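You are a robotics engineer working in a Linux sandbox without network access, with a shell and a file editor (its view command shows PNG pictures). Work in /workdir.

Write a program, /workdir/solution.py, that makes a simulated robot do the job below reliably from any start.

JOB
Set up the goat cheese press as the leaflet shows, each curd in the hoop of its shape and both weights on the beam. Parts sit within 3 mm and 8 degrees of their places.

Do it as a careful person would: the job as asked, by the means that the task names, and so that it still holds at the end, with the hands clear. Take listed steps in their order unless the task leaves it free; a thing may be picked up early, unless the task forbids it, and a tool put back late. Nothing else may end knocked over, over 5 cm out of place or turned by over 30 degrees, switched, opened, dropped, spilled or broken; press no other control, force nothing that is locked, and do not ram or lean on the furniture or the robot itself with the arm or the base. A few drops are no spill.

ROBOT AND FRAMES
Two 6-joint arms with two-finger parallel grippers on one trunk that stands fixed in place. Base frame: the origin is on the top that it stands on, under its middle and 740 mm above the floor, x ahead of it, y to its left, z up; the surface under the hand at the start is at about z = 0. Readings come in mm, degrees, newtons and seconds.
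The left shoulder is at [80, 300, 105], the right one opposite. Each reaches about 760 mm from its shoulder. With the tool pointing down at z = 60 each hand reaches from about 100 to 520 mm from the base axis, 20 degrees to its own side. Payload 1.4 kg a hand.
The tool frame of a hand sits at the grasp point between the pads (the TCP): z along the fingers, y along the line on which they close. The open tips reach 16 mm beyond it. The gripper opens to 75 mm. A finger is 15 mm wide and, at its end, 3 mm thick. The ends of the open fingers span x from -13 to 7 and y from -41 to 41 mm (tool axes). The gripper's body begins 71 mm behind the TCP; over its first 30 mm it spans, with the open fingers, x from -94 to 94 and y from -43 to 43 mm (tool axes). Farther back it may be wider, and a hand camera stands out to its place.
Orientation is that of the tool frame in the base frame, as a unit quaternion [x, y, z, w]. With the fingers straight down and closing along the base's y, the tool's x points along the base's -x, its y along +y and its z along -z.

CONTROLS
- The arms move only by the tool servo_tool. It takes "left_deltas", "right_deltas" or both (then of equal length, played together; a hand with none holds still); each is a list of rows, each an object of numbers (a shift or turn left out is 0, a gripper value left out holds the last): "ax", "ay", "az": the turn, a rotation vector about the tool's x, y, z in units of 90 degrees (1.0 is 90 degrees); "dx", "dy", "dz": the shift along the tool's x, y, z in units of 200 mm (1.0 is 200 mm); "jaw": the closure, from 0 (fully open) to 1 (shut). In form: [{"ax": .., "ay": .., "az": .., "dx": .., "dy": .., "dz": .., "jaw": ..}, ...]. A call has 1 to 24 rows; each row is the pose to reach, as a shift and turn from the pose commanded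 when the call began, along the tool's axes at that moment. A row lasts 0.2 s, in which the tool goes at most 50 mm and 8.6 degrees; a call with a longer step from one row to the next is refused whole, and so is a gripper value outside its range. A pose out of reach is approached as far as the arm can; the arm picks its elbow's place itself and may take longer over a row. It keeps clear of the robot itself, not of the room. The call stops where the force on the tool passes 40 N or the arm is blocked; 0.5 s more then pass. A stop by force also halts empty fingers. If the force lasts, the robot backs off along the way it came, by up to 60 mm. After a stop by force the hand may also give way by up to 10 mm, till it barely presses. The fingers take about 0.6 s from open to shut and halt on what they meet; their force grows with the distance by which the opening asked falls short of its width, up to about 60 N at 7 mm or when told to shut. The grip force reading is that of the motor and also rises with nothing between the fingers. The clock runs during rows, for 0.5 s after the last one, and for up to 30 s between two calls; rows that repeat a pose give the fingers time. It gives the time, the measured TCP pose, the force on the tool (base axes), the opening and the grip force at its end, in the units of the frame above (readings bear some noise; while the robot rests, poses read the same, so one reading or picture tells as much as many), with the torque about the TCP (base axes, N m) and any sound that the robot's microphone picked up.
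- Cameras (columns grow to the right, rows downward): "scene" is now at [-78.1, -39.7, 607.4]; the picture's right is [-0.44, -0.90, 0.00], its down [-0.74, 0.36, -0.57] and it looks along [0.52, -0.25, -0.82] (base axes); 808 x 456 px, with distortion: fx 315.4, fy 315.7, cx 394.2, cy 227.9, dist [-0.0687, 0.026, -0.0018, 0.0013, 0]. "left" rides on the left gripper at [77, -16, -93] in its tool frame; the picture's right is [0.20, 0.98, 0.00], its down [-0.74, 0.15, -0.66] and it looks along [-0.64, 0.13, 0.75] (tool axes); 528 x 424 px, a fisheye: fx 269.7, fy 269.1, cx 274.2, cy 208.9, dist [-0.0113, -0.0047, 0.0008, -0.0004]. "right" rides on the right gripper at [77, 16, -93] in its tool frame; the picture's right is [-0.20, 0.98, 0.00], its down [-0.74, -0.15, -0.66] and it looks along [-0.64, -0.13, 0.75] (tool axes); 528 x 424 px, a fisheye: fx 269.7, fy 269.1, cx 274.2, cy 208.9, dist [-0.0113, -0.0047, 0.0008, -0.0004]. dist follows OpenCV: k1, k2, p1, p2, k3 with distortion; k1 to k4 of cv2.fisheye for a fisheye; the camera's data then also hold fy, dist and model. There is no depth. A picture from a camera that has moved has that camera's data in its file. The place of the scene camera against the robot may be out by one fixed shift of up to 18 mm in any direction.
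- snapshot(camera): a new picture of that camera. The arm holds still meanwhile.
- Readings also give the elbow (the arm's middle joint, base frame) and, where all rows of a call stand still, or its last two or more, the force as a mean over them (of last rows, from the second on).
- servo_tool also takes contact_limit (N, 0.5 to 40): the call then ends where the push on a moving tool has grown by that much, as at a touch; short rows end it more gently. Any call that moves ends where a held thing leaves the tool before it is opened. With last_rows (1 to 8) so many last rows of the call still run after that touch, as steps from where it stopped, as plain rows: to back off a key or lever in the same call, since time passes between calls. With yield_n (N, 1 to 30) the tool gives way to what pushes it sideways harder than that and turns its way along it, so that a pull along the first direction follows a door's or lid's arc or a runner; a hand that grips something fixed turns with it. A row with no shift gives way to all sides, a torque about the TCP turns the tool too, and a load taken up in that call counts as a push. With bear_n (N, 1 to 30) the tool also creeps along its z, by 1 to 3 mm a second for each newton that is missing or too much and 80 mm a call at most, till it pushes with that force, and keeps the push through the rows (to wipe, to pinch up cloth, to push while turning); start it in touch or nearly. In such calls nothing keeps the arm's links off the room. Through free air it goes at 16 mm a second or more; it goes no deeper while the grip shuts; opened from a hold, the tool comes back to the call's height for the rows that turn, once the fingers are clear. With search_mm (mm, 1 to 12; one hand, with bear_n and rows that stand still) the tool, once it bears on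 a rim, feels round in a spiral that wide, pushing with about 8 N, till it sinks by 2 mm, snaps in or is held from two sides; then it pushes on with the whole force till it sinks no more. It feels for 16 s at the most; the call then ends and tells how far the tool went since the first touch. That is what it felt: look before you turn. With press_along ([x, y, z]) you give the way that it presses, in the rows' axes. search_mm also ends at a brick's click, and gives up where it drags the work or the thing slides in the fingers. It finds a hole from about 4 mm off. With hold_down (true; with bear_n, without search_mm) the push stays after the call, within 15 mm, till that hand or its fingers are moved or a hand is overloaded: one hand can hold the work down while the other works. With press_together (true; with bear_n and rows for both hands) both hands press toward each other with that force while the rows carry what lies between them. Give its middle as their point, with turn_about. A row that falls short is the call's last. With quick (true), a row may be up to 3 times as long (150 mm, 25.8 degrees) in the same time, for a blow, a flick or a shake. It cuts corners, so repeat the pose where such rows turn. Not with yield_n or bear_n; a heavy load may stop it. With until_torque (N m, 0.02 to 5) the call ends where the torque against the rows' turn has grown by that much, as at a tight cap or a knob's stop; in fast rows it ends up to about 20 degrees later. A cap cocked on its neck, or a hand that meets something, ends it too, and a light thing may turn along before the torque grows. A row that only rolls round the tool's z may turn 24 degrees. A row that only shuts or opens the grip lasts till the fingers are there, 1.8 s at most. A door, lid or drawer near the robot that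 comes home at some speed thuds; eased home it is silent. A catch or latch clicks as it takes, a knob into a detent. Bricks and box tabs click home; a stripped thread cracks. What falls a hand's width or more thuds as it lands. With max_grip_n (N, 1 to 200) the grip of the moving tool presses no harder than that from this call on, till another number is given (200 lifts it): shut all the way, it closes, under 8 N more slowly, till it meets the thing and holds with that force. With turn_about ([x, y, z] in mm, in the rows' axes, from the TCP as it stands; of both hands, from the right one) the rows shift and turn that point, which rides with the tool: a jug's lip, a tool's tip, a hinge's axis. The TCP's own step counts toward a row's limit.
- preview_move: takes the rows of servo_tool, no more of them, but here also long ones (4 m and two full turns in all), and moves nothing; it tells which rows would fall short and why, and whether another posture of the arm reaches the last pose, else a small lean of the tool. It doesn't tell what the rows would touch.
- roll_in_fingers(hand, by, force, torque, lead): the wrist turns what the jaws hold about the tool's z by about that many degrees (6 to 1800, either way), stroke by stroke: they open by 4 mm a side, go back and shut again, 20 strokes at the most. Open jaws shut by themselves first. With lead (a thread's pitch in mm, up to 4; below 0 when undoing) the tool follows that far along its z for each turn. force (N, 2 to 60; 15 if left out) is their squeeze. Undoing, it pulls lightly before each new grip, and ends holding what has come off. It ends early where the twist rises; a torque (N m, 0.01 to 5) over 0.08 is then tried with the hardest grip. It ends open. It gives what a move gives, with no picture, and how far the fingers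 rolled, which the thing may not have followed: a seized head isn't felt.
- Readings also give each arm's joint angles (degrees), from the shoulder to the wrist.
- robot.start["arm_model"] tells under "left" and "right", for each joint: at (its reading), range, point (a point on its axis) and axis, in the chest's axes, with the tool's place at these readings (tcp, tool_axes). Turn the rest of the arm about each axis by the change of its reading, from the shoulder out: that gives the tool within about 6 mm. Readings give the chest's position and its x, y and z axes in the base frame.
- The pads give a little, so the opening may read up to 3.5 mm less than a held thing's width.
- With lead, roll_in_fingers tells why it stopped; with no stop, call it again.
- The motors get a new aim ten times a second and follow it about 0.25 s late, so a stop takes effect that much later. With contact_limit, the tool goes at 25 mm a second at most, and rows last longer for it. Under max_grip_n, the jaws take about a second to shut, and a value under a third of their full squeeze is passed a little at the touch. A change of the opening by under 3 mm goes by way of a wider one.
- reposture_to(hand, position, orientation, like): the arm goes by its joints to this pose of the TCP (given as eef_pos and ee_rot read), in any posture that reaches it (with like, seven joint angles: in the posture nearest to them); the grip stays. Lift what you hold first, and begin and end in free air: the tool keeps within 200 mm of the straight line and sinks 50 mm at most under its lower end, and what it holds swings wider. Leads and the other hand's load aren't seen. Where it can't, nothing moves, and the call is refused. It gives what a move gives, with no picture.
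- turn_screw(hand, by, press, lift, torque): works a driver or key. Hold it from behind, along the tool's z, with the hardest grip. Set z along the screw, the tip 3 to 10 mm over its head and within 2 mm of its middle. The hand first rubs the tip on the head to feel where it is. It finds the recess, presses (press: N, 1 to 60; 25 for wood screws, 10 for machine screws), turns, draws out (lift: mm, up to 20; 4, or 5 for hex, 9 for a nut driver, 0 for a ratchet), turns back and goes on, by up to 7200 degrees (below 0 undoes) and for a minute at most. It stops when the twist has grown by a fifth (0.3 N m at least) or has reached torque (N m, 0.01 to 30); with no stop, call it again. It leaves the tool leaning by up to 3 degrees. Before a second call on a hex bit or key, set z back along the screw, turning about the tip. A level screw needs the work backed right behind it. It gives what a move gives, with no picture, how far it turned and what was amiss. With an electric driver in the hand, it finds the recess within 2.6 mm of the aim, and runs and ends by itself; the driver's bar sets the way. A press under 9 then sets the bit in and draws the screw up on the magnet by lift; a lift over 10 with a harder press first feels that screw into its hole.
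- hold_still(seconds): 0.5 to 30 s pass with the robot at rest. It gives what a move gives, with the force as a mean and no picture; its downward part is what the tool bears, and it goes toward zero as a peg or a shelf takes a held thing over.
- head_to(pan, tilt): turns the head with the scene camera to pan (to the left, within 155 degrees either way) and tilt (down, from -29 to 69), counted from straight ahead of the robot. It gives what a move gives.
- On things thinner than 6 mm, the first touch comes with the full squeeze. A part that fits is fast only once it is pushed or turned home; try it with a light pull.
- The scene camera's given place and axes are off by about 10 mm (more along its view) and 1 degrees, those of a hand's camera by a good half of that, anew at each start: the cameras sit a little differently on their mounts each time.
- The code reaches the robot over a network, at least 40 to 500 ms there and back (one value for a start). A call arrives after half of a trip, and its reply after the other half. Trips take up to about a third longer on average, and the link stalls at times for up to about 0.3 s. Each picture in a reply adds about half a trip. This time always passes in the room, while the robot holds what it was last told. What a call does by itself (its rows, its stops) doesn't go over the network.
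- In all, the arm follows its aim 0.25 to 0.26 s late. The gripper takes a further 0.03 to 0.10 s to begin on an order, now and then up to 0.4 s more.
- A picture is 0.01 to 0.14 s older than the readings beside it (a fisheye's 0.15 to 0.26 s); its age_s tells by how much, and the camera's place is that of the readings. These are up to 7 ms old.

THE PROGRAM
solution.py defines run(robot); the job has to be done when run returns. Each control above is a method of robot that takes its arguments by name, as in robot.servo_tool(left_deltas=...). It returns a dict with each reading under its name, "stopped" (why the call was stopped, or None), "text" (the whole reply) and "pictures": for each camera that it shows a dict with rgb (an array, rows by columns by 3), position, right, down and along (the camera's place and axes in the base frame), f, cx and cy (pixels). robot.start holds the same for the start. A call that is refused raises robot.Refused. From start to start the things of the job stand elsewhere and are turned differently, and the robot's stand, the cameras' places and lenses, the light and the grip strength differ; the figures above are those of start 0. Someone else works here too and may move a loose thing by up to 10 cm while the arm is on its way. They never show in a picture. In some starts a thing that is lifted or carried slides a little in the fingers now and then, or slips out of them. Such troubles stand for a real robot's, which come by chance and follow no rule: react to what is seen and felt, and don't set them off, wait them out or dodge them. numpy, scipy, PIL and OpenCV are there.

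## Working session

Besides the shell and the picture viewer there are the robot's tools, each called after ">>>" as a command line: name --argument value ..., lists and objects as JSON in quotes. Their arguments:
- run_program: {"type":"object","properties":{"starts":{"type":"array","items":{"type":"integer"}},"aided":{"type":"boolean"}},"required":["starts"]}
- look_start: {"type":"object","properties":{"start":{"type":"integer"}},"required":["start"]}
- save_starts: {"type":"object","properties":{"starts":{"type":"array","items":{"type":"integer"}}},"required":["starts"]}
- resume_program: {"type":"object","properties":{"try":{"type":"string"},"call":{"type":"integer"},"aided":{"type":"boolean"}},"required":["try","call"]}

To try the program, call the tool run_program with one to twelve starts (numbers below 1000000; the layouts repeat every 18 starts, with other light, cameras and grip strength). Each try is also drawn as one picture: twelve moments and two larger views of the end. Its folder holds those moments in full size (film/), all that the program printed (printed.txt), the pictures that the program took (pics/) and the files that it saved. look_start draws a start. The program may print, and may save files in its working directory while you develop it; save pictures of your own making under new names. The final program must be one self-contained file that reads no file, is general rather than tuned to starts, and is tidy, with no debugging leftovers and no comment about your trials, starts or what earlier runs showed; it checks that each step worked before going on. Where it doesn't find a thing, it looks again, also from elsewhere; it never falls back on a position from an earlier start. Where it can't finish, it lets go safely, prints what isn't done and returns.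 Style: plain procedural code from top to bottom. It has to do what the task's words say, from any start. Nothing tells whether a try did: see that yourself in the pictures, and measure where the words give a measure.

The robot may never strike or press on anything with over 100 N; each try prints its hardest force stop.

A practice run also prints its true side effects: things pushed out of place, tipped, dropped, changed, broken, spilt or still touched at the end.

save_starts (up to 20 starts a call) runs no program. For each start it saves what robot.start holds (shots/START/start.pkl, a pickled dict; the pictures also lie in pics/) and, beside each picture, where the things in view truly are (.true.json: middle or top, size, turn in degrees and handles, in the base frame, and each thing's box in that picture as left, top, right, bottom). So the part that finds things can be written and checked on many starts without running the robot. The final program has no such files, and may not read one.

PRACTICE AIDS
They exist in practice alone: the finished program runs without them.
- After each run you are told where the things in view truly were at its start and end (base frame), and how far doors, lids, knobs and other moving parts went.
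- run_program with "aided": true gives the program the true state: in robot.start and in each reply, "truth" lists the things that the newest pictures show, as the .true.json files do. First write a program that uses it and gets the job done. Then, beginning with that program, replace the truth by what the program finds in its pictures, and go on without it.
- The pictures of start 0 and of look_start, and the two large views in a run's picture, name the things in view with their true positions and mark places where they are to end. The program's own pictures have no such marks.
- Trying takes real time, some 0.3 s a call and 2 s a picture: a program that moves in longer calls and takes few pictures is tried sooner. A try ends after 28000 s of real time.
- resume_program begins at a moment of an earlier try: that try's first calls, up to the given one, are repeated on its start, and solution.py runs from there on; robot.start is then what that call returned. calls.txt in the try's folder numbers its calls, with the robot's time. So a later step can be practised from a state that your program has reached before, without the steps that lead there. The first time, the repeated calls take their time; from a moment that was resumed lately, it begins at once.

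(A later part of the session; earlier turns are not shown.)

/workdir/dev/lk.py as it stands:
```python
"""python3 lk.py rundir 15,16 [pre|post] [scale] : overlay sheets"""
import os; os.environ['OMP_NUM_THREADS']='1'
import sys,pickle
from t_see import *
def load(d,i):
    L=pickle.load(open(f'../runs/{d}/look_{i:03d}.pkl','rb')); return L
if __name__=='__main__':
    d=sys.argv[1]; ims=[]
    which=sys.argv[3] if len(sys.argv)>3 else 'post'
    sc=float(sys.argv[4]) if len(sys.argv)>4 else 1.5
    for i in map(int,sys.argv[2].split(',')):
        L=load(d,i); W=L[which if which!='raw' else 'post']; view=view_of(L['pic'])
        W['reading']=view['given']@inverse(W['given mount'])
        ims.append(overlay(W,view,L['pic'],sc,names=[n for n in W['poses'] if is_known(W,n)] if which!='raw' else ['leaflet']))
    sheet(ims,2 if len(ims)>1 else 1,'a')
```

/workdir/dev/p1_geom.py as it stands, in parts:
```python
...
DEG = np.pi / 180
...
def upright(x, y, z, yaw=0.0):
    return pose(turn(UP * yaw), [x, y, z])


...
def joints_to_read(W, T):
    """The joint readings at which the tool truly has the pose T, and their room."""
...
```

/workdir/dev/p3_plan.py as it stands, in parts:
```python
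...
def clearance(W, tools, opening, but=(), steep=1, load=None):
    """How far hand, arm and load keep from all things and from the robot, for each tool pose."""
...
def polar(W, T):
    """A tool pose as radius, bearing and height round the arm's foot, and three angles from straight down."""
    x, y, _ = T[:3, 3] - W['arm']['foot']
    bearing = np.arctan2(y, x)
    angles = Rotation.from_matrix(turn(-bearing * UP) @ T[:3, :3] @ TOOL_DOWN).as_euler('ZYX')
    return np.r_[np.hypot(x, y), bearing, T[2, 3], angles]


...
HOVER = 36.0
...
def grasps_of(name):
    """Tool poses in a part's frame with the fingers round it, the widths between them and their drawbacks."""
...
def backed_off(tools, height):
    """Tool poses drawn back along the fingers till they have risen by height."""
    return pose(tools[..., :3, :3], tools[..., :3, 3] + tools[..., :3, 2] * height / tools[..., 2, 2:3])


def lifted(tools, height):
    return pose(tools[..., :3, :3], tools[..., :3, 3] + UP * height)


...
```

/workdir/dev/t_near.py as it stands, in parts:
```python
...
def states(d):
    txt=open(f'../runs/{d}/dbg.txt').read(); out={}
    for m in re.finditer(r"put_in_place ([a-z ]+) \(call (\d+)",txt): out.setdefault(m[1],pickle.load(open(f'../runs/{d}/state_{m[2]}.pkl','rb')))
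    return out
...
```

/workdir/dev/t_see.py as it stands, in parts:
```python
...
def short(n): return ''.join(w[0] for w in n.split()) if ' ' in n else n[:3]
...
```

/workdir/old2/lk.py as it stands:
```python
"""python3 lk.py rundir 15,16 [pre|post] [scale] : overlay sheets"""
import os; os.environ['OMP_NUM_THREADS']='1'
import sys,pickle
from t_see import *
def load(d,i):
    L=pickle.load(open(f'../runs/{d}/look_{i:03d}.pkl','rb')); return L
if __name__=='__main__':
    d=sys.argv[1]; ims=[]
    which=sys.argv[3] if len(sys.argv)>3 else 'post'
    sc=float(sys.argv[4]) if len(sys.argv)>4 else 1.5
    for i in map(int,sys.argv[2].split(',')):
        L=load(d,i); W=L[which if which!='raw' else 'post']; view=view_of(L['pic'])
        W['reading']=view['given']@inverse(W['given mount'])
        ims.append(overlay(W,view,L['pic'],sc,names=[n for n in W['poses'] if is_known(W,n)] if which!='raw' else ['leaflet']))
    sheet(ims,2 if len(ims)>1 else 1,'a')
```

```bash
cd /workdir; sed -n 1,380p dev/p4_job.py
```

```text
from p3_plan import *


# ---------------------------------------------------------------- moving and looking

def read_pose(reply, hand='right'):
    return pose(Rotation.from_quat(reply[hand + '_ee_rot']).as_matrix(), reply[hand + '_eef_pos'])


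def note_reading(W, reading):
    """Takes in a new reading. The play in the joints is forgotten as the arm moves."""
    moved = step_of(inverse(W['reading']) @ reading)
    keep = np.exp(-np.linalg.norm(moved[:3]) / 60 - np.linalg.norm(moved[3:]) / (15 * DEG) - 0.05)
    W['cov'][PLAY, :] *= keep
    W['cov'][:, PLAY] *= keep
    W.update(shaken(W, PLAY, PLAY_SPREAD * (1 + 2 * W['load']) * np.sqrt(1 - keep ** 2)),
             play=W['play'] * keep, reading=reading)


def row_to(start, goal):
    step = step_of(inverse(start) @ goal) / np.repeat([200, 90 * DEG], 3)
    return dict(zip(('dx', 'dy', 'dz', 'ax', 'ay', 'az'), step.tolist()))


def servo(W, rows, **options):
    """One call of the right arm. Gives why it was stopped, if it was."""
    try:
        reply = W['robot'].servo_tool(right_deltas=rows, **options)
    except W['robot'].Refused as refusal:
        return str(refusal)
    note_reading(W, read_pose(reply))
    W['opening'], W['force'] = reply['right_opening'], np.array(reply['right_force'])
    return reply['stopped']


def set_jaws(W, opening, squeeze=200):
    return servo(W, [{'jaw': float(np.clip(1 - opening / 75, 0, 1))}] * 2, max_grip_n=squeeze)


def drive(W, tools, paces, **options):
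    """Moves through true tool poses from the present one on, at so many mm a row. Gives why it was stopped."""
    q = joints_to_read(W, tools)[0]
    q[0] = joints_for(W['arm'], W['reading'])[0]
    readings = forward(W['arm'], q)[0]
    steps = step_of(inverse(readings[:-1]) @ readings[1:])
    lengths = np.maximum(np.linalg.norm(steps[:, :3], axis=1), np.linalg.norm(steps[:, 3:], axis=1) * 5.5 / DEG)
    gone = np.cumsum(lengths) - lengths / 2
    paces = np.minimum(np.broadcast_to(paces, len(q))[1:], 7 + 0.7 * np.minimum(gone, lengths.sum() - gone))
    times = np.r_[0, np.cumsum(lengths / paces + 1e-6)]
    ticks = np.linspace(0, times[-1], int(np.ceil(times[-1])) + 1)[1:]
    goals = forward(W['arm'], np.stack([np.interp(np.r_[ticks, ticks[-1]], times, joint) for joint in q.T], -1))[0]
    start = readings[0]
    for some in np.array_split(goals, (len(goals) - 1) // 24 + 1):
        stopped, start = servo(W, [row_to(start, goal) for goal in some], **options), some[-1]
        if stopped or np.linalg.norm((W['reading'] - start)[:3, 3]) > 20:
            return stopped or 'fell short'
    return None


def glide(W, goal, pace=10, **options):
    """Moves in a straight line, leaning only where the arm's reach asks for it."""
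    start = tool_pose(W)
    step = step_of(inverse(start) @ goal)
    shares = np.linspace(0, 1, int(np.linalg.norm(step[:3]) / 6) + 2)
    return drive(W, leaned_to_reach(W, start @ nudge(shares[:, None] * step), 0.9 * DEG)[0], pace, **options)


def miss(W, goal):
    """How far the tool is from a pose, in mm at a finger's length."""
    step = step_of(inverse(goal) @ tool_pose(W))
    return max(np.linalg.norm(step[:3]), np.linalg.norm(step[3:]) * 60)


def settle(W, goal, within=0.6):
    """Glides to a pose and makes up for what the soft joints leave of the way, more gently once they overshoot."""
    gain, last = 1.0, np.zeros(6)
    for _ in range(4):
        if miss(W, goal) < within:
            break
        step = step_of(inverse(tool_pose(W)) @ goal)
        gain *= 0.6 if step[:3] @ last[:3] < -0.3 * last[:3] @ last[:3] else 1
        stopped, last = glide(W, tool_pose(W) @ nudge(gain * step)), step
        if stopped:
            return stopped
    return None


def travel(W, goal):
    """Goes to a pose by a free way. Gives what kept it from that, if anything."""
    for _ in range(2):
        tools = plan_way(W, goal, W['opening'])
        if tools is None:
            return 'no free way'
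        gaps = clearance(W, tools, W['opening'], load=load_points(W))
        ways = unit(np.diff(tools[:, :3, 3], axis=0))
        bends = np.r_[0, np.linalg.norm(np.diff(ways, axis=0), axis=1), 0]
        bends = np.convolve(np.minimum(bends, 1), [0.3, 0.7, 1, 0.7, 0.3])[2:-2]
        paces = np.clip(gaps * 1.1, 12, 26) if W['held'] else np.clip(gaps * 1.6, 12, 34)
        stopped = drive(W, tools, paces / (1 + 1.5 * np.minimum(bends, 1)))
        if stopped != 'fell short':
            break
    return stopped


def take_view(W):
    view = view_of(W['robot'].snapshot(camera='right')['pictures']['right'])
    note_reading(W, view['given'] @ inverse(W['given mount']))
    return view


def check_tray_ends(W, view):
    """Only its rings tell the tray's ends apart, so each picture adds its vote on which way round it lies."""
    both = [match_part(with_part(W, 'tray', W['poses']['tray'] @ upright(0, 0, 0, yaw), LEANING / 20), view, 'tray')
            for yaw in (0, np.pi)]
    if None not in both:
        W['tray votes'] += both[0]['support'] - both[1]['support']
        if W['tray votes'] < 0:
            W.update({**both[1]['state'], 'tray votes': -W['tray votes']})


def match_as(W, view, name, other):
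    """The best match of a part when it is taken for another one of its kind, or None."""
    without, doubt = {**W, 'missing': W['missing'] | {name}}, spread([3, 3, 0.2], [0.1, 0.1, 7])
    matches = [match_part(with_part(without, other, W['poses'][name] @ upright(0, 0, 0, yaw), doubt), view, other)
               for yaw in np.arange(0, max(MODELS[other]['symmetry'], DEG), 30 * DEG)]
    return max(filter(None, matches), key=lambda match: match['support'], default=None)


def lead_of(votes, name):
    return votes[name] - max(votes[other] for other in votes if other != name)


def check_shape(W, view, name):
    """Parts of one kind look much alike, so pictures add their votes on which one a part is till that is clear."""
    votes = W['shape votes'].setdefault(name, {f'{shape} {kind_of(name)}': 0.0 for shape in SHAPES})
    if lead_of(votes, name) > 0.35:
        return
    matches = {other: match_as(W, view, name, other) for other in votes}
    if None in matches.values() or matches[name]['share'] < 0.3:
        return
    for other in votes:
        votes[other] += matches[other]['support']
    winner = max(votes, key=votes.get)
    if winner != name and winner not in W['seated'] and lead_of(votes, winner) > 0.2 and convincing(matches[winner]):
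        vacated = {name: W['poses'][winner]} if is_known(W, winner) else {}
        W.update(matches[winner]['state'])
        W['poses'] = {**{other: T for other, T in W['poses'].items() if other != name}, **vacated}
        W['shape votes'][winner] = W['shape votes'].pop(name)


def seek_parts(W, view):
    """Seeks missing parts, first where they were and then all over the picture. Gives those that it finds."""
    wanted = [name for name in NAMES if not is_known(W, name)]
    old = W['poses']
    for name in set(wanted) & set(old) - W['dropped']:
        match = match_part(with_part(W, name, old[name], spread([3, 3, 0.5], [0.5, 0.5, 3])), view, name)
        if convincing(match) and match['support'] > SURE_FIT and match['share'] > 0.4:
            W.update(match['state'])
    for _ in range(2):
        left = [name for name in wanted if not is_known(W, name)]
        W.update(find_parts(W, view, left) if left else {})
        if not any(is_known(W, name) for name in left):
            break
    found = {name for name in wanted if is_known(W, name)}
    W['shape votes'] = {name: votes for name, votes in W['shape votes'].items() if name not in found}
    if 'tray' in found:
        W['tray votes'] = 0.0
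    if 'base' in found and 'base' in old:
        shift = nearest_alike('base', W['poses']['base'], old['base']) @ inverse(old['base'])
        for name in W['seated']:
            W.update(with_part(W, name, shift @ old[name], spread([2, 2, 0.3], [0.3, 0.3, 2])))
    for name, T in old.items() if 'board' in found else ():
        if kind_of(name) == 'curd' and name != W['held'] and T[2, 3] < 3 < floor_under(W, name, T[None, :2, 3])[0]:
            W.update(with_part(W, name, raised(T, BOARD_TOP), FREE * [0.15, 0.15, 1, 1, 1, 0.2]))
    return found


def match_anew(W, view, name, match):
    """Gives a part that didn't fit more freedom. Tells whether it is matched now."""
    if name == W['held']:
        looser = slid(W, 5, 7)
    elif name in W['seated']:
        looser = shaken(W, SLOTS[name], spread([1.5, 1.5, 2], 3))
    else:
        looser = shaken(W, SLOTS[name], spread([6, 6, 0], [0, 0, 8]))
    again = match_part(looser, view, name)
    if convincing(again) and (again['support'] > SURE_FIT or again['support'] > match['support'] + 0.15):
        W.update(again['state'])
        return True
    # Half of a held curd's edges may be too faint to show. It is enough that no other pose fits better.
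    if name == W['held'] and kind_of(name) == 'curd' and again is not None:
        match = match_part(W, view, name)
        if match is not None and match['support'] > max(0.48, again['support'] - 0.08) and match['surprise'] < 10:
            W.update(match['state'])
            return True
    return False


def look(W):
    """Takes a picture, brings all that it shows up to date and seeks the parts that are missing.

    Gives the names of the parts that were matched."""
    view = take_view(W)
    state, matches = follow_parts(W, view)
    standing = [convincing(match) for name, match in matches.items() if match and name != W['held']]
    if sum(standing) < len(standing) / 2:
        other = follow_parts(shaken(W, PLAY, spread(4, 1.2)), view)
        if sum(map(convincing, other[1].values())) > sum(map(convincing, matches.values())) + 1:
            state, matches = other
    W.update(state)
    matched = {name for name, match in matches.items() if convincing(match)}
    for name, match in matches.items():
        if name in matched or match is None or name == 'leaflet' or (match['share'] < 0.3 and name != W['held']):
            continue
        steep = unit(camera_pose(W)[:3, 3] - part_pose(W, name)[:3, 3])[2] > 0.5
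        if match_anew(W, view, name, match):
            matched.add(name)
        elif match['support'] < 0.5 and match['share'] > 0.55 and steep and name not in W['seated'] | {W['held']}:
            W['missing'] = W['missing'] | {name}
    matched |= seek_parts(W, view)
    if 'tray' in matched - W['seated'] - {W['held']}:
        check_tray_ends(W, view)
    for name in sorted(matched - W['seated']):
        if name.split()[0] in SHAPES and is_known(W, name) and not W['held']:
            check_shape(W, view, name)
    return matched - W['missing']


# Where the hand stands to look over the table: radius, bearing, height and its heading from straight out.
LOOKOUTS = [(300, 0, 205, 0), (290, 42, 205, 0), (210, 62, 195, -20), (200, 20, 195, 75), (200, -20, 195, -75),
            (210, -62, 195, 20), (330, -48, 205, 0), (380, -20, 205, 20), (380, 35, 205, -20), (300, 70, 205, -60),
            (300, -70, 205, 60), (180, 0, 190, 0)]


def lookout(W, place):
    radius, bearing, height, heading = place
    tools = from_polar(W, np.array([[radius, bearing * DEG, height, heading * DEG, 0, 0]]))
    return leaned_to_reach(W, tools, 5 * DEG)[0][0]


def search(W, names):
    """Looks from place to place till all the named parts are found. Tells whether they are."""
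    places = LOOKOUTS
    if len(names) == 1 and names[0] in W['poses']:
        places = sorted(places, key=lambda place: np.linalg.norm(
            carry(lookout(W, place), np.array([[-60, 0, 160]]))[0, :2] - W['poses'][names[0]][:2, 3]))
    for place in places:
        if all(is_known(W, name) for name in names):
            break
        if not travel(W, lookout(W, place)):
            look(W)
    return all(is_known(W, name) for name in names)


def start_up(robot):
    """Parks the left arm, finds how the camera sits on the right hand and raises that hand."""
    start = robot.start
    view = view_of(start['pictures']['right'])
    deviations = np.r_[CAL_SPREAD, PLAY_SPREAD, np.zeros(6 * len(NAMES))]
    W = dict(robot=robot, arm=read_arm(start), reading=read_pose(start), opening=start['right_opening'],
             cal=CAL_MEAN, play=np.zeros(6), cov=np.diag(deviations ** 2), load=0.0,
             poses={}, missing=set(), dropped=set(), seated=set(), tried=[], failed=[], held=None)
    W['tray votes'], W['shape votes'] = 0.0, {}
    W['given mount'] = inverse(W['reading']) @ view['given']
    W['mount'], support = fit_mount(W, view)

    left = read_pose(start, 'left')
    step = step_of(inverse(left) @ hand_pose(np.array([340, 320, 240]), 0.0, 25 * DEG))
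    count = int(max(np.linalg.norm(step[:3]) / 25, np.linalg.norm(step[3:]) / (5 * DEG))) + 1
    robot.servo_tool(left_deltas=[row_to(np.eye(4), nudge(step * (i + 1) / count)) for i in range(count)])

    here = polar(W, tool_pose(W))
    glide(W, lookout(W, (here[0], here[1] / DEG, 205, here[3] / DEG)), 20)
    mount, other = fit_mount(W, take_view(W))
    W['mount'] = mount if other > support else W['mount']
    return W


# ---------------------------------------------------------------- the seats

PLATE_TOP, HOOP_FOOT, HOOP_HEIGHT, CURD_HEIGHT, FOLLOWER_HEIGHT = 15.0, 7.0, 50.0, 30.0, 40.0
STACK = {'plate': 0.0, 'hoop': HOOP_FOOT, 'curd': PLATE_TOP, 'follower': PLATE_TOP + CURD_HEIGHT}
BEAM_FOOT = SLAB_TOP + TRAY_FLOOR + STACK['follower'] + FOLLOWER_HEIGHT


def nearest_alike(name, goal, T):
    """Of the poses that look like goal, the one that is turned least from T."""
    period = MODELS[name]['symmetry']
    twist = yaw_of(T) - yaw_of(goal)
    return goal @ upright(0, 0, 0, twist - wrap(twist, period) if period else twist)


def level(T):
    return upright(*T[:3, 3], yaw_of(T))


def place_of(W, name):
    """The pose of a part in a press that is set up without any play."""
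    kind, base = kind_of(name), level(W['poses']['base'])
    tray = base @ upright(0, 0, SLAB_TOP, 0 if base[1, 0] < 0 else np.pi)
    if kind == 'tray':
        return tray
    if kind == 'beam':
        return base @ upright(0, 0, BEAM_FOOT)
    if kind == 'weight':
        return on_peg(base @ upright(0, 0, BEAM_FOOT), name)
    ring = upright(RING_PLACES[name.split()[0]], 0, TRAY_FLOOR + STACK[kind])
    return nearest_alike('base', tray, W['poses']['tray']) @ ring


def on_peg(beam, name):
    return beam @ upright(PEG_PLACE * np.sign(beam[1, 0]) * (1 if name.startswith('first') else -1), 0, 16)


def seat_of(W, name):
    """The pose in which a part belongs: in the part that holds it, as near its place as the play allows."""
    shape, kind, place = name.split()[0], kind_of(name), place_of(W, name)
    if kind in ('tray', 'beam'):
        return place
    if kind == 'weight':
        holder = on_peg(level(W['poses']['beam']), name)
        place[2, 3] = holder[2, 3]
    elif kind == 'plate':
        holder = W['poses']['tray'] @ upright(RING_PLACES[shape], 0, 0)
    else:
        holder = W['poses'][shape + (' plate' if kind == 'hoop' else ' hoop')]
    off, period = 0.7 * (place - holder)[:2, 3], MODELS[name]['symmetry']
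    off *= min(1, (0.5 if kind in ('plate', 'weight') else 1.0) / (np.linalg.norm(off) + 1e-9))
    twist = wrap(yaw_of(holder) - yaw_of(place), period) if period else 0
    return upright(*(holder[:2, 3] + off), place[2, 3], yaw_of(place) + twist)


def seat_error(W, name):
    """How far a part is from its seat: sideways and in height (mm), in tilt and in turn (degrees)."""
    T, seat, period = part_pose(W, name), seat_of(W, name), MODELS[name]['symmetry']
    return np.array([np.linalg.norm(T[:2, 3] - seat[:2, 3]), T[2, 3] - seat[2, 3], tilt_of(T) / DEG,
                     wrap(yaw_of(T) - yaw_of(seat), period) / DEG if period else 0])


def is_seated(W, name):
    """The play adds up from part to part, so a plate or hoop that is far off its place is worth another try."""
    if kind_of(name) in ('plate', 'hoop') and W['tried'].count(name) < 3:
        if np.linalg.norm((part_pose(W, name) - place_of(W, name))[:2, 3]) > 2.3:
            return False
    limits = {'plate': (2.2, 2.2, 3.5, 6.5), 'curd': (3.2, 3.5, 7, 8), 'weight': (2.2, 2.2, 3, 6.5)}
    return (np.abs(seat_error(W, name)) < limits.get(kind_of(name), (2.8, 2.2, 3, 6.5))).all()


def letting_go_pose(W, name, in_hand):
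    """The seat, with two allowances.

    The tray settles toward the rim by which it hangs. The fingertips round a curd stay over the hoop's rim."""
    seat, tips = seat_of(W, name), carry(inverse(in_hand), FINGERTIPS)
    if name == 'tray':
        return seat @ upright(0, -0.7 * np.sign(tips[0, 1]), 0)
    if kind_of(name) == 'curd':
        return raised(seat, HOOP_FOOT + HOOP_HEIGHT + 3 - STACK['curd'] - tips[:, 2].min())
    return seat


def seat_goals(W, name, in_hand=None):
    """All poses in which a part may be let go over its seat."""
    in_hand = inverse(grasps_of(name)[0][4]) if in_hand is None else in_hand
    goal = letting_go_pose(W, name, in_hand)
    return turned_alike(name, goal)


def resting_goals(W, name):
    """Free places within easy reach where a part can be put down to be taken up anew."""
    here, radius = part_pose(W, name)[:2, 3], MODELS[name]['radius']
    spots = []
    if kind_of(name) == 'curd' and is_known(W, 'board'):
        spots = carry(W['poses']['board'], np.array([(x, 0, BOARD_TOP) for x in (-80, 0, 80)]))
        gaps = gaps_to_things(W, spots + UP * 15, np.zeros(3), [name, 'board'], 9)
        spots = list(spots[(gaps > radius + 20) & (np.linalg.norm(spots[:, :2] - here, axis=1) > 40)])
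    table = W['arm']['foot'] + [(r * np.cos(a), r * np.sin(a), 0)
                                for r in range(170, 440, 30) for a in np.arange(-72, 66, 6) * DEG]
    table = table[gaps_to_things(W, table + UP * 12, np.zeros(len(table)), [name], 99) > min(radius + 14, 44)]
    spots += list(table[np.argsort(np.linalg.norm(table[:, :2] - here, axis=1))][:24:3])
    goals = np.array([upright(*spot, yaw) for spot in spots for yaw in np.arange(12) * 30 * DEG] + [W['origin']])
```

```bash
cd /workdir; sed -n 380,680p dev/p4_job.py
```

```text
    goals = np.array([upright(*spot, yaw) for spot in spots for yaw in np.arange(12) * 30 * DEG] + [W['origin']])
    skin = carry(goals, MODELS[name]['skin'][::2] + UP * 6).reshape(-1, 3)
    from_arm = np.hypot(*(skin - W['arm']['foot']).T[:2]) - 70
    gaps = np.minimum(gaps_to_things(W, skin, np.zeros(len(skin)), [name], 9), from_arm)
    return goals[np.r_[gaps.reshape(len(goals), -1).min(1)[:-1] > 8, True]]


# ---------------------------------------------------------------- taking and setting down

def release(W, gap, floor, deviations):
    """Opens the fingers a little; the part that they held now stands by itself on a floor."""
    name = W['held']
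    T = part_pose(W, name)
    W.update(with_part(W, name, upright(*T[:2, 3], floor, yaw_of(T)), deviations), held=None, load=0.0)
    set_jaws(W, W['width'] + 2 * gap)


def lose(W):
    """The part has left the fingers and has to be found again."""
    name = W['held']
    release(W, 5, 0, FREE)
    W['missing'], W['dropped'] = W['missing'] | {name}, W['dropped'] | {name}


def still_held(W):
    return W['opening'] > max(W['width'] - max(2.5, W['width'] / 4), 1)


def hover_over(W, name):
    """Brings the open fingers over a part. Gives the grasp in the part's frame and its width, or None.

    The part has to show where it is taken to be, from there or else from above."""
    gap, depth = GRIPS[kind_of(name)][2::2]
    seen = False
    for _ in range(4):
        W['origin'] = planned = W['poses'][name]
        chosen = choose_grasp(W, name, seat_goals(W, name), depth) or choose_grasp(W, name, resting_goals(W, name), 0)
        if chosen is None:
            return None
        if abs(W['opening'] - min(chosen[1] + 2 * gap, 75)) > 2:
            set_jaws(W, chosen[1] + 2 * gap)
        stopped = travel(W, backed_off(planned @ chosen[0], HOVER))
        if stopped:
            W['failed'].append(planned @ chosen[0])
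        seen |= name in look(W)
        if not is_known(W, name):
            return None
        if not seen and not stopped:
            seen = look_down_on(W, name)
            if not seen:
                return None
            continue
        moved = step_of(inverse(planned) @ W['poses'][name])
        if MODELS[name]['symmetry'] == 0:
            W['poses'][name], moved[5] = W['poses'][name] @ upright(0, 0, 0, -moved[5]), 0
        if not stopped and np.linalg.norm(moved[:3]) < 9 and np.linalg.norm(moved[3:]) < 6 * DEG:
            return chosen
    return None


def close_on(W, name, grasp, width):
    """Goes down round a part and shuts the fingers. Tells whether they hold it as planned.

    A plate is held by its boss: the fingers close in part above its flange and then come down on it."""
    squeeze, above = GRIPS[kind_of(name)][1], 3 * (kind_of(name) == 'plate')
    settle(W, backed_off(W['poses'][name] @ grasp, HOVER), 2.5)
    planned = W['poses'][name] @ grasp
    if glide(W, backed_off(planned, 3 + above), contact_limit=18):
        return False
    look(W)
    if not is_known(W, name) or miss(W, W['poses'][name] @ grasp) > 12 + above:
        return False
    goal = W['poses'][name] @ grasp
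    if settle(W, lifted(goal, above), 0.7) or miss(W, lifted(goal, above)) > 3:
        return False
    if above:
        set_jaws(W, width + 4)
        glide(W, goal)
    in_hand = inverse(tool_pose(W)) @ W['poses'][name]
    opening = W['opening']
    set_jaws(W, 0, squeeze)
    if not max(width - 5, 1) < W['opening'] < width + 3:
        set_jaws(W, opening)
        W.update(shaken(W, SLOTS[name], spread([3, 3, 0], [0, 0, 6])))
        return False
    in_hand[1, 3] = inverse(grasp)[1, 3]
    W.update(with_part(W, name, in_hand, spread(0.3, [0.5, 0.5, 2])), held=name, load=MODELS[name]['mass'],
             width=W['opening'])
    W.update(slid(W, 1.2, 2))
    return True


def pick_up(W, name):
    """Takes a part and lifts it a little. Tells whether it is in the hand."""
    chosen = hover_over(W, name)
    if chosen is None:
        return False
    if not close_on(W, name, *chosen):
        W['failed'].append(W['origin'] @ chosen[0])
        withdraw(W)
        return False
    W['dropped'] = W['dropped'] - {name}
    on_press = part_pose(W, name)[2, 3] > SLAB_TOP - 3
    glide(W, lifted(tool_pose(W), GRIPS[kind_of(name)][4] + 8) if on_press else backed_off(tool_pose(W), 14))
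    look(W)
    return True


def tool_for(W, goal):
    """The tool pose that gives the held part a pose, leaned a little where that is out of reach."""
    in_hand = W['poses'][W['held']]
    axis = goal[:3, 0] if W['held'] == 'beam' else None
    return leaned_to_reach(W, (goal @ inverse(in_hand))[None], 1.0 * DEG, in_hand[:3, 3], axis)[0][0]


def over_seat(W, name, planned, height):
    return raised(nearest_alike(name, letting_go_pose(W, name, W['poses'][name]), planned), height)


def line_up(W, name, planned, height):
    """Looks and corrects till the held part hangs right over its seat. Tells whether both were seen so."""
    W.update(slid(W, 1, 2))
    seen = set()
    for turns_left in range(5, -1, -1):
        seen |= look(W)
        near_enough = 1.2 - 0.12 * turns_left
        goal = over_seat(W, name, planned, height)
        off = part_pose(W, name)[:3, 3] - goal[:3, 3]
        aside, away = np.hypot(*off[:2]), miss(W, tool_for(W, goal))
        if (aside < near_enough and away < 2.5 * near_enough) or not turns_left:
            break
        if not still_held(W) or away > 45 or clearance(W, tool_for(W, goal)[None], W['opening'])[0] < -3:
            return False
        if aside > 5:
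            settle(W, tool_for(W, raised(goal, max(off[2], 7))), 2)
        settle(W, tool_for(W, goal), 0.4)
    return aside < 2 and away < 5 and name in seen and bool(seen & (W['seated'] | {'base'}))


def let_down(W, name, planned, top, bottom):
    """Lowers the held part between two heights over its seat. Gives why it was stopped, if it was."""
    heights = np.linspace(top, bottom, max(int((top - bottom) / 4), 1) + 1)
    return drive(W, np.array([tool_for(W, over_seat(W, name, planned, h)) for h in heights]), 5, contact_limit=18)


def set_in_seat(W, name):
    """Carries the held part to its seat, lowers it and lets go. Tells whether it came to that.

    A part whose seat leaves it much play is set right once more just before it gets there."""
    gap, depth = GRIPS[kind_of(name)][3:]
    goals = seat_goals(W, name, W['poses'][name])
    scores = ease_of_setting(W, name, goals @ inverse(W['poses'][name]), depth, W['width'])
    planned = goals[scores.argmax()]
    if scores.max() < 0:
        W['failed'] += list(goals @ inverse(W['poses'][name]))
        return False
    arrived = not travel(W, tool_for(W, raised(planned, depth + 10)))
    for _ in range(3 * arrived):
        if not line_up(W, name, planned, depth + 3):
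            break
        if kind_of(name) in ('curd', 'follower', 'beam'):
            let_down(W, name, planned, depth + 3, -1)
        elif not let_down(W, name, planned, depth + 3, 3.5):
            look(W)
            goal = tool_for(W, over_seat(W, name, planned, 3.5))
            if still_held(W) and 0.6 < miss(W, goal) < 2.5:
                settle(W, goal, 0.4)
            let_down(W, name, planned, 3.5, -1)
        W.update(shaken(W, PLAY, spread(1.5, 0.5)))
        look(W)
        if not still_held(W):
            break
        if part_pose(W, name)[2, 3] - over_seat(W, name, planned, 0)[2, 3] < 2.4:
            release(W, gap, seat_of(W, name)[2, 3], spread([1.2, 1.2, 0.3], [0.4, 0.4, 2]))
            return True
        glide(W, tool_for(W, over_seat(W, name, planned, depth + 8)))
    if still_held(W):
        W['failed'].append(planned @ inverse(W['poses'][name]))
    return False


def set_aside(W, name):
    """Puts the held part down on a free place, or where it is if there is no way to one."""
    goals = resting_goals(W, name)
    scores = ease_of_setting(W, name, goals @ inverse(W['poses'][name]), 8, W['width'])
    scores -= np.linalg.norm(goals[:, :2, 3] - W['arm']['foot'][:2], axis=1) / 60
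    for goal in goals[np.argsort(-scores)[:12:2]]:
        if not still_held(W) or not travel(W, tool_for(W, raised(goal, 16))):
            break
    else:
        goal = level(part_pose(W, name))
        goal[2, 3] = ground_height(W, goal[None, :2, 3])[0]
    look(W)
    if still_held(W):
        glide(W, tool_for(W, raised(goal, -0.5)), 5, contact_limit=18)
        release(W, GRIPS[kind_of(name)][2], goal[2, 3], FREE * [0.04, 0.04, 1, 1, 1, 0.2])


def withdraw(W):
    """Draws the open fingers back from a part."""
    tool = tool_pose(W)
    ways = [np.array([move(tool, height) for height in (10, 20, 30, 42)]) for move in (backed_off, lifted)]
    goal = max(ways, key=lambda way: clearance(W, leaned_to_reach(W, way)[0], W['opening'])[1:].min())[-1]
    if glide(W, goal, 12):
        glide(W, goal, 8)


def look_down_on(W, name, nearest=165):
    """Takes a picture from over a part. Tells whether the part is matched in it."""
    travel(W, viewpoint(W, carry(W['poses'][name], UP[None] * MODELS[name]['height'])[0], nearest))
    return name in look(W)


def inspect(W, name):
    """Looks at a part that should be in its seat, if need be twice, and tells whether it is."""
    W['seated'].add(name)
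    seen = False
    for nearest in (165, 215):
        if look_down_on(W, name, nearest):
            seen = True
            if is_seated(W, name):
                return True
        W.update(shaken(W, SLOTS[name], spread([1.5, 1.5, 1.5], 2)))
    W['seated'].remove(name)
    if not seen:
        W['missing'], W['dropped'] = W['missing'] | {name}, W['dropped'] | {name}
    return False


def uncovered(W):
    """The seated parts on which no other one sits."""
    seated = [name for name in STEPS if name in W['seated']]
    if 'beam' in seated:
        return [name for name in seated if kind_of(name) in ('beam', 'weight')]
    tops = {name.split()[0]: name for name in seated if name != 'tray'}
    return list(tops.values()) or seated


def put_in_place(W, name):
    """One try at bringing a part to its seat. Gives what went wrong, if anything."""
    if not search(W, [name]):
        # It may have been taken for another part, so all loose ones have to be found anew.
        W['missing'] = W['missing'] | (set(STEPS) - W['seated'])
        return 'not found'
    if not search(W, ['base']):
        return 'the base was not found'
    if is_known(W, name) and is_seated(W, name) and inspect(W, name):
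        return None
    if not is_known(W, name) or not pick_up(W, name):
        if is_known(W, name) and not look_down_on(W, name):
            W['missing'] = W['missing'] | {name}
        return 'not taken up' if is_known(W, name) else 'no longer where it was seen'
    placed = still_held(W) and set_in_seat(W, name)
    if W['held'] and still_held(W):
        set_aside(W, name)
    slipped = W['held'] is not None
    if slipped:
        lose(W)
    withdraw(W)
    if placed and inspect(W, name):
        return None
    look(W)
    if not slipped:
        return 'not right in its seat' if placed else 'put down to be taken anew'
    if not is_known(W, name) or np.linalg.norm((W['poses'][name] - W['poses']['base'])[:2, 3]) < 200:
        for other in uncovered(W):
            inspect(W, other)
    return 'slipped out of the fingers'


STEPS = (['tray'] + [f'{shape} {kind}' for kind in STACK for shape in ('square', 'round', 'oval')]
         + ['beam', 'first weight', 'second weight'])
TRIES = 7


def run(robot):
    W = start_up(robot)
    search(W, NAMES)
    left = STEPS
    while left and W['tried'].count(left[0]) < TRIES:
        W['tried'].append(left[0])
        trouble = put_in_place(W, left[0])
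        if trouble:
            print(f'{left[0]}: {trouble}')
        elif len(left) == 1:
            for name in uncovered(W):
                if not is_seated(W, name):
                    inspect(W, name)
        left = [name for name in STEPS if name not in W['seated']]
    travel(W, lookout(W, LOOKOUTS[1]))
    if left:
        print('Not done:', ', '.join(left))
```

```bash
cd /workdir; cat dev/t_near.py; cat dev/stub.py; cat dev/stub_res.py; cat dev/dbg.py; ls runs/026_start137 runs/023_start119 | head -60; tail -30 runs/026_start137/calls.txt
```

```text
"""feasibility of every step with the base moved near the arm"""
from lk import *
import p4_job as J,glob,re,multiprocessing as mp
from p4_job import *
np.set_printoptions(precision=1,suppress=True,linewidth=200)
def states(d):
    txt=open(f'../runs/{d}/dbg.txt').read(); out={}
    for m in re.finditer(r"put_in_place ([a-z ]+) \(call (\d+)",txt): out.setdefault(m[1],pickle.load(open(f'../runs/{d}/state_{m[2]}.pkl','rb')))
    return out
def job(a):
    d,x,y=a; o=[]
    for n,W in states(d).items():
        if not is_known(W,n): continue
        sh=upright(*(np.array([x,y])-W['poses']['base'][:2,3]),0)
        for k in W['seated']|{'base'}: W['poses'][k]=sh@W['poses'][k]
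        # loose things in the way of the moved base are dropped
        for k in list(W['poses']):
            c=carry(inverse(W['poses']['base']),W['poses'][k][None,:3,3])[0]
            if k not in W['seated']|{'base',n} and abs(c[0])<190 and abs(c[1])<95: del W['poses'][k]
        goals=seat_goals(W,n); dep=GRIPS[kind_of(n)][4]; ch=choose_grasp(W,n,goals,dep)
        if ch is None: o.append(short(n)+':NONE'); continue
        sc=ease_of_setting(W,n,goals@ch[0],dep,ch[1]); T=goals[sc.argmax()]@ch[0]
        room=min(joints_to_read(W,raised(T,h)[None])[1][0] for h in (0,dep+6 if n!='beam' else 25))/DEG; gap=clearance(W,T[None],min(75,ch[1]+2*GRIPS[kind_of(n)][3]),[n],4)[0]
        if n=='beam': o.append(f'beam x{ch[0][0,3]:.0f} room{room:.1f}')
        elif room<2.5 or gap<3: o.append(f'{short(n)} room{room:.1f} gap{gap:.1f}')
    return f'{d} {x} {y} '+', '.join(o)
if __name__=='__main__':
    jobs=[(d,x,y) for d in sys.argv[1].split(',') for x,y in eval(sys.argv[2])]
    with mp.Pool(2) as p:
        for s in p.imap(job,jobs): print(s,flush=True)
import os; os.environ['OMP_NUM_THREADS']='1'; os.environ['OPENBLAS_NUM_THREADS']='1'
import sys; sys.path.insert(0,'/workdir/dev')
import dbg
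def run(robot):
    dbg.G['cheat']=False
    dbg.guarded(dbg.J.run,robot)
import os; os.environ['OMP_NUM_THREADS']='1'; os.environ['OPENBLAS_NUM_THREADS']='1'
import sys,pickle; sys.path.insert(0,'/workdir/dev')
import dbg
J=dbg.J
def run(robot):
    dbg.G['cheat']=False
    def start_up(r):
        W=pickle.load(open('/workdir/runs/023_start114/state_457.pkl','rb')); W['robot']=r; W['tried']=[]
        print('reading off',(J.read_pose(r.start)-W['reading'])[:3,3]); return W
    J.start_up=start_up
    search=J.search; J.search=lambda W,names: True if len(names)>1 else search(W,names)
    J.STEPS=J.STEPS[:]
    pip=J.put_in_place; J.put_in_place=lambda W,n: None if n in W['seated'] else pip(W,n)
    dbg.guarded(J.run,robot)
"""dev wrapper: logs calls, pickles states and pictures"""
import os,time,pickle,traceback,functools
import p4_job as J
from p4_job import *
from t_see import short,err,TN
LOG=open('dbg.txt','w',buffering=1); G=dict(all={},n=0,pic=0,truth={},t0=time.time(),t=0)
def say(*a): print(*a,file=LOG)
def f(a,d=1): return '['+' '.join(f'{x:.{d}f}' for x in np.ravel(a))+']'
def dump(W): return {k:v for k,v in W.items() if k!='robot'}
class Proxy:
    def __init__(s,r): s.r=r; s.start=r.start; s.Refused=r.Refused
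    def __getattr__(s,k):
        def call(**kw):
            out=getattr(s.r,k)(**kw); G['n']+=1; G['t']=out.get('t',G['t'])
            if out.get('truth'): G['truth']=out['truth']; G['all'].update({t['name']:t for t in out['truth']})
            if k=='snapshot': G['last']=out['pictures'].get('right')
            elif 'right_deltas' in kw:
                rows=kw['right_deltas']; r=rows[-1]; o={a:b for a,b in kw.items() if a!='right_deltas'}
                say(f"  #{G['n']} t{G['t']:.0f} {len(rows)}r {np.linalg.norm([r.get(a,0)*200 for a in('dx','dy','dz')]):.1f}mm",r.get('jaw',''),o or '','->',f(out['right_eef_pos']),'F',f(out['right_force']),'op',out['right_opening'],out['right_gripper_force'],'STOP '+str(out['stopped'])[:150] if out['stopped'] else '',*[l[:260].replace('right hand out of reach, approached as far as the arm can','REACH') for l in out['text'].split('\n') if any(w in l.lower() for w in('sound','short','heard','thud','click'))])
            return out
        return call
def wrap_(name,after=None):
    fn=getattr(J,name)
    @functools.wraps(fn)
    def g(W,*a,**k):
        if after is None: say(f"{name} {a[0] if a and isinstance(a[0],str) else ''} (call {G['n']}, real {time.time()-G['t0']:.0f}s)")
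        if name=='put_in_place': pickle.dump(dump(W),open(f"state_{G['n']}.pkl",'wb'))
        pre=pickle.dumps(dump(W)) if name=='look' else None
        out=fn(W,*a,**k)
        if after: after(W,out,pre,a)
        else: say(f"{name} -> {out}")
        return out
    setattr(J,name,g)
_fp=J.follow_parts
def fp(W,view):
    out=_fp(W,view); G['ms']=out[1]; return out
J.follow_parts=fp
def after_look(W,out,pre,a):
    G['pic']+=1; pickle.dump(dict(pre=pickle.loads(pre),post=dump(W),pic=G['last'],truth=G['truth'],args=a),open(f"look_{G['pic']:03d}.pkl",'wb'))
    s=' '.join(f"{short(n)}{'' if convincing(m) else '+' if n in out else '!'}{m['support']*100:.0f}/{m['surprise']:.0f}" for n,m in G['ms'].items() if m)
    new=[short(n) for n in out if n not in G['ms']]
    say(f" L{G['pic']} {s}",'new '+','.join(new) if new else '','MISSING '+str(W['missing']) if W['missing'] else '','play',f(W['play'][:3]),f"tool {f(tool_pose(W)[:3,3])}")
    n=G.get('name')
    if n and is_known(W,n) and is_known(W,'base') and (W['held'] or n in W['seated']):
        T=part_pose(W,n); S=J.seat_of(W,n); s=f"    {short(n)} vs seat {f(T[:3,3]-S[:3,3])} {f(J.seat_error(W,n)[2:])}"
        if W['held']: s+=f" inhand {f(W['poses'][n][:3,3])} {f(turn_of(W['poses'][n][:3,:3]@G['R0'].T)/DEG) if 'R0' in G else ''}"; G.setdefault('R0',W['poses'][n][:3,:3])
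        e,b=err(W,n,G['truth']) if G['truth'] else None,err(W,'base',G['truth']) if G['truth'] else None
        if e is not None: t=min([t for t in G['truth'] if t['name']==TN[n]],key=lambda t:np.linalg.norm(T[:2,3]-t['centre'][:2])); s+=f" | truth z {t['foot_top_z']} tilt {t['tilt']} err {f(e-(b if b is not None else 0))}"
        say(s)
    if not W['held']: G.pop('R0',None)
wrap_('look',after_look)
for n in ('put_in_place','pick_up','set_in_seat','set_aside','lose','travel','close_on','line_up','inspect'): wrap_(n)
_pp=J.put_in_place
def pp(W,name):
    G['name']=name; out=_pp(W,name); out and print('FAILED TRY',name,f"call {G['n']}"); return out
J.put_in_place=pp
def true_error(W,n):
    tr={}
    for t in G['all'].values(): tr.setdefault(t['name'],[]).append(t)
    T=part_pose(W,n); t=min([t for t in G['truth'] if t['name']==TN[n]] or tr[TN[n]],key=lambda t:np.linalg.norm(T[:2,3]-t['centre'][:2])); b=tr[TN['base']][-1]
    B=upright(*b['centre'][:2],0,b['yaw']*DEG); k=kind_of(n); c=carry(inverse(B),np.array([t['centre']]))[0]
    u=RING_PLACES[n.split()[0]] if k in J.STACK else np.sign(c[0])*45 if k=='weight' else 0
    z=26+J.STACK[k] if k in J.STACK else {'tray':22,'beam':111,'weight':127}[k]; sy=MODELS[n]['symmetry']
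    return np.array([c[0]-u,c[1],t['foot_top_z'][0]-z,t['tilt'],wrap((t['yaw']-b['yaw'])*DEG,sy)/DEG if sy else 0])
_is=J.is_seated
def is_(W,n):
    out=_is(W,n)
    if not G['truth'] or n not in W['seated']: return out
    e=true_error(W,n); ok=np.hypot(*e[:2])<3.6 and abs(e[2])<2.2 and e[3]<3
    say(f"SEATED? {n} est {out} {f(J.seat_error(W,n))} true {ok} {f(e)}")
    return ok if G.get('cheat') else out
J.is_seated=is_
def guarded(fn,robot):
    try: fn(Proxy(robot))
    except Exception: say(traceback.format_exc()); print(traceback.format_exc()[-700:])
    print('real',round(time.time()-G['t0']),'sim',G['t'],'calls',G['n'],'looks',G['pic'])
runs/023_start119:
calls.txt
dbg.txt
film
film.png
look_001.pkl
look_002.pkl
look_003.pkl
look_004.pkl
look_005.pkl
look_006.pkl
look_007.pkl
look_008.pkl
look_009.pkl
look_010.pkl
look_011.pkl
look_012.pkl
look_013.pkl
look_014.pkl
look_015.pkl
look_016.pkl
look_017.pkl
look_018.pkl
look_019.pkl
look_020.pkl
look_021.pkl
look_022.pkl
look_023.pkl
look_024.pkl
look_025.pkl
look_026.pkl
look_027.pkl
look_028.pkl
look_029.pkl
look_030.pkl
look_031.pkl
look_032.pkl
look_033.pkl
look_034.pkl
look_035.pkl
look_036.pkl
look_037.pkl
look_038.pkl
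look_039.pkl
look_040.pkl
look_041.pkl
look_042.pkl
look_043.pkl
look_044.pkl
look_045.pkl
look_046.pkl
look_047.pkl
look_048.pkl
look_049.pkl
look_050.pkl
look_051.pkl
look_052.pkl
look_053.pkl
look_054.pkl
look_055.pkl
135 248.4 s servo_tool
136 248.6 s snapshot
137 250.1 s servo_tool
138 251.8 s servo_tool
139 254.5 s servo_tool
140 254.6 s snapshot
141 256.3 s servo_tool
142 260.0 s servo_tool
143 263.4 s servo_tool
144 263.6 s snapshot
145 266.1 s servo_tool
146 269.0 s servo_tool
147 269.1 s snapshot
148 273.0 s servo_tool
149 273.1 s snapshot
150 274.8 s servo_tool
151 274.9 s snapshot
152 276.7 s servo_tool
153 276.8 s snapshot
154 278.4 s servo_tool
155 278.6 s snapshot
156 280.0 s servo_tool
157 280.2 s snapshot
158 281.8 s servo_tool
159 282.0 s snapshot
160 283.6 s servo_tool
161 283.8 s snapshot
162 288.1 s servo_tool
163 292.1 s servo_tool
164 296.0 s servo_tool
```

```bash
cd /workdir/dev; cat > t_foot.py <<'EOF'
"""which limit rules out grasps near the foot"""
from t_near import *
S=states('023_start119')
W=S['oval plate']; W['tried']=[]
print('foot',W['arm']['foot'],'shoulder',W['arm']['shoulder'],'ranges',W['arm']['ranges']/DEG,'crook',W['arm']['crook']/DEG,W['arm']['upper'],W['arm']['fore'],W['arm']['link'],W['arm']['tool'])
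print({short(n):np.round(T[:2,3]) for n,T in W['poses'].items()})
n='oval plate'
for yaw in (0,45,90,135):
    W['poses'][n]=upright(98,-378,0,yaw*DEG)
    tools,widths,draw=grasps_of(n); picks=W['poses'][n]@tools
    stages=[picks,backed_off(picks,18),backed_off(picks,HOVER),lifted(picks,4)]
    room=np.min([joints_to_read(W,t)[1] for t in stages],0)/DEG
    gap=np.min([clearance(W,t,60,[n],4) for t in stages],0)
    print(yaw,'room>1',(room>1).sum(),'gap>1.5',(gap>1.5).sum(),'both',((room>1)&(gap>1.5)).sum(),'of',len(room))
    for i in np.argsort(-np.minimum(room*3,gap))[:5]:
        print('   ',f'room {room[i]:.1f} gap {gap[i]:.1f} w {widths[i]}',polar(W,picks[i])*[1,1/DEG,1,1/DEG,1/DEG,1/DEG],joints_to_read(W,picks[i][None])[0][0]/DEG)
EOF
OMP_NUM_THREADS=1 python3 t_foot.py; cd ..; grep -n "oval drain plate" -r runs/026_start137/*.txt | head; ls runs/026_start137/pics | tail -12
```

```text
foot [  60. -300.    0.] shoulder (np.float64(20.000227218297333), np.float64(104.9)) ranges [[-148.  173.]
 [ -88.  118.]
 [   2.  155.]
 [ -88.   88.]
 [   2.  178.]
 [-118.  118.]] crook -13.759183443086759 264.01443142373864 252.2968489696215 73.99089544660573 [ 44.1   0.  166.3]
{'bea': array([ 488., -451.]), 'lea': array([563., -45.]), 'fw': array([ 559., -390.]), 'tra': array([ 287., -275.]), 'rh': array([ 344., -512.]), 'boa': array([ 380., -720.]), 'oc': array([ 462., -702.]), 'rc': array([ 380., -722.]), 'rp': array([ 290., -196.]), 'sp': array([ 283., -352.]), 'sf': array([340., 117.]), 'sw': array([439., 131.]), 'rf': array([342.,  23.]), 'oh': array([268.,  45.]), 'bas': array([ 286., -274.]), 'op': array([ 160., -447.]), 'of': array([ 300., -597.]), 'sh': array([ 247., -502.]), 'sc': array([ 296., -743.])}
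0 room>1 51 gap>1.5 0 both 0 of 180
    room 13.0 gap -13.2 w 62.4 [ 90.3 -65.1  24.3 -24.9  20.    0. ] [-78.3  -6.5 141.3  65.7  87.9  10.5]
    room 3.0 gap -15.0 w 62.4 [ 86.4 -63.9  24.6 -26.1  -5.    0. ] [-70.  -38.  152.   62.1  93.9  18.9]
    room 11.4 gap -15.0 w 62.4 [ 89.6 -64.9  24.3 -25.1  15.    0. ] [-77.3 -12.4 143.6  64.3  88.7  11.7]
    room 4.8 gap -15.4 w 62.4 [ 87.2 -64.2  24.1 -25.8   0.    0. ] [-72.5 -31.4 150.2  62.   92.2  16.6]
    room 9.1 gap -16.4 w 62.4 [ 88.8 -64.7  24.2 -25.3  10.    0. ] [-76.  -18.6 145.9  63.2  89.7  13.1]
45 room>1 57 gap>1.5 0 both 0 of 180
    room 1.3 gap -25.4 w 60.5 [ 85.8 -64.5  25.1  37.5 -10.   -0. ] [-60.2 -44.7 153.7  63.3  86.6 -33.8]
    room 6.9 gap -25.5 w 40.5 [ 88.1 -65.2  24.2 -51.8  10.    0. ] [-88.  -22.5 148.1  63.8  87.3  28. ]
    room 8.7 gap -25.7 w 40.5 [ 88.7 -65.6  24.3 -51.4  15.   -0. ] [-90.6 -16.6 146.3  64.4  85.4  25. ]
    room 10.6 gap -25.9 w 40.5 [ 89.2 -66.1  24.3 -50.9  20.    0. ] [-92.8 -10.7 144.4  65.2  83.9  22.4]
    room 5.2 gap -26.5 w 40.5 [ 87.6 -64.7  24.  -52.3   5.    0. ] [-84.7 -28.4 149.8  63.5  89.5  31.4]
90 room>1 51 gap>1.5 0 both 0 of 180
    room 13.0 gap -13.2 w 37.4 [ 90.3 -65.1  24.3 -24.9  20.   -0. ] [-78.3  -6.5 141.3  65.7  87.9  10.5]
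    room 3.0 gap -15.0 w 37.4 [ 86.4 -63.9  24.6 -26.1  -5.    0. ] [-70.  -38.  152.   62.1  93.9  18.9]
    room 11.4 gap -15.0 w 37.4 [ 89.6 -64.9  24.3 -25.1  15.   -0. ] [-77.3 -12.4 143.6  64.3  88.7  11.7]
    room 4.8 gap -15.4 w 37.4 [ 87.2 -64.2  24.1 -25.8   0.    0. ] [-72.5 -31.4 150.2  62.   92.2  16.6]
    room 9.1 gap -16.4 w 37.4 [ 88.8 -64.7  24.2 -25.3  10.   -0. ] [-76.  -18.6 145.9  63.2  89.7  13.1]
135 room>1 57 gap>1.5 0 both 0 of 180
    room 1.3 gap -25.4 w 40.5 [ 85.8 -64.5  25.1  37.5 -10.   -0. ] [-60.2 -44.7 153.7  63.3  86.6 -33.8]
    room 6.9 gap -25.5 w 60.5 [ 88.1 -65.2  24.2 -51.8  10.   -0. ] [-88.  -22.5 148.1  63.8  87.3  28. ]
    room 8.7 gap -25.7 w 60.5 [ 88.7 -65.6  24.3 -51.4  15.    0. ] [-90.6 -16.6 146.3  64.4  85.4  25. ]
    room 10.6 gap -25.9 w 60.5 [ 89.2 -66.1  24.3 -50.9  20.    0. ] [-92.8 -10.7 144.4  65.2  83.9  22.4]
    room 5.2 gap -26.5 w 60.5 [ 87.6 -64.7  24.  -52.3   5.    0. ] [-84.7 -28.4 149.8  63.5  89.5  31.4]
178_right.json
178_right.png
180_right.json
180_right.png
182_right.json
182_right.png
184_right.json
184_right.png
186_right.json
186_right.png
188_right.json
188_right.png
```

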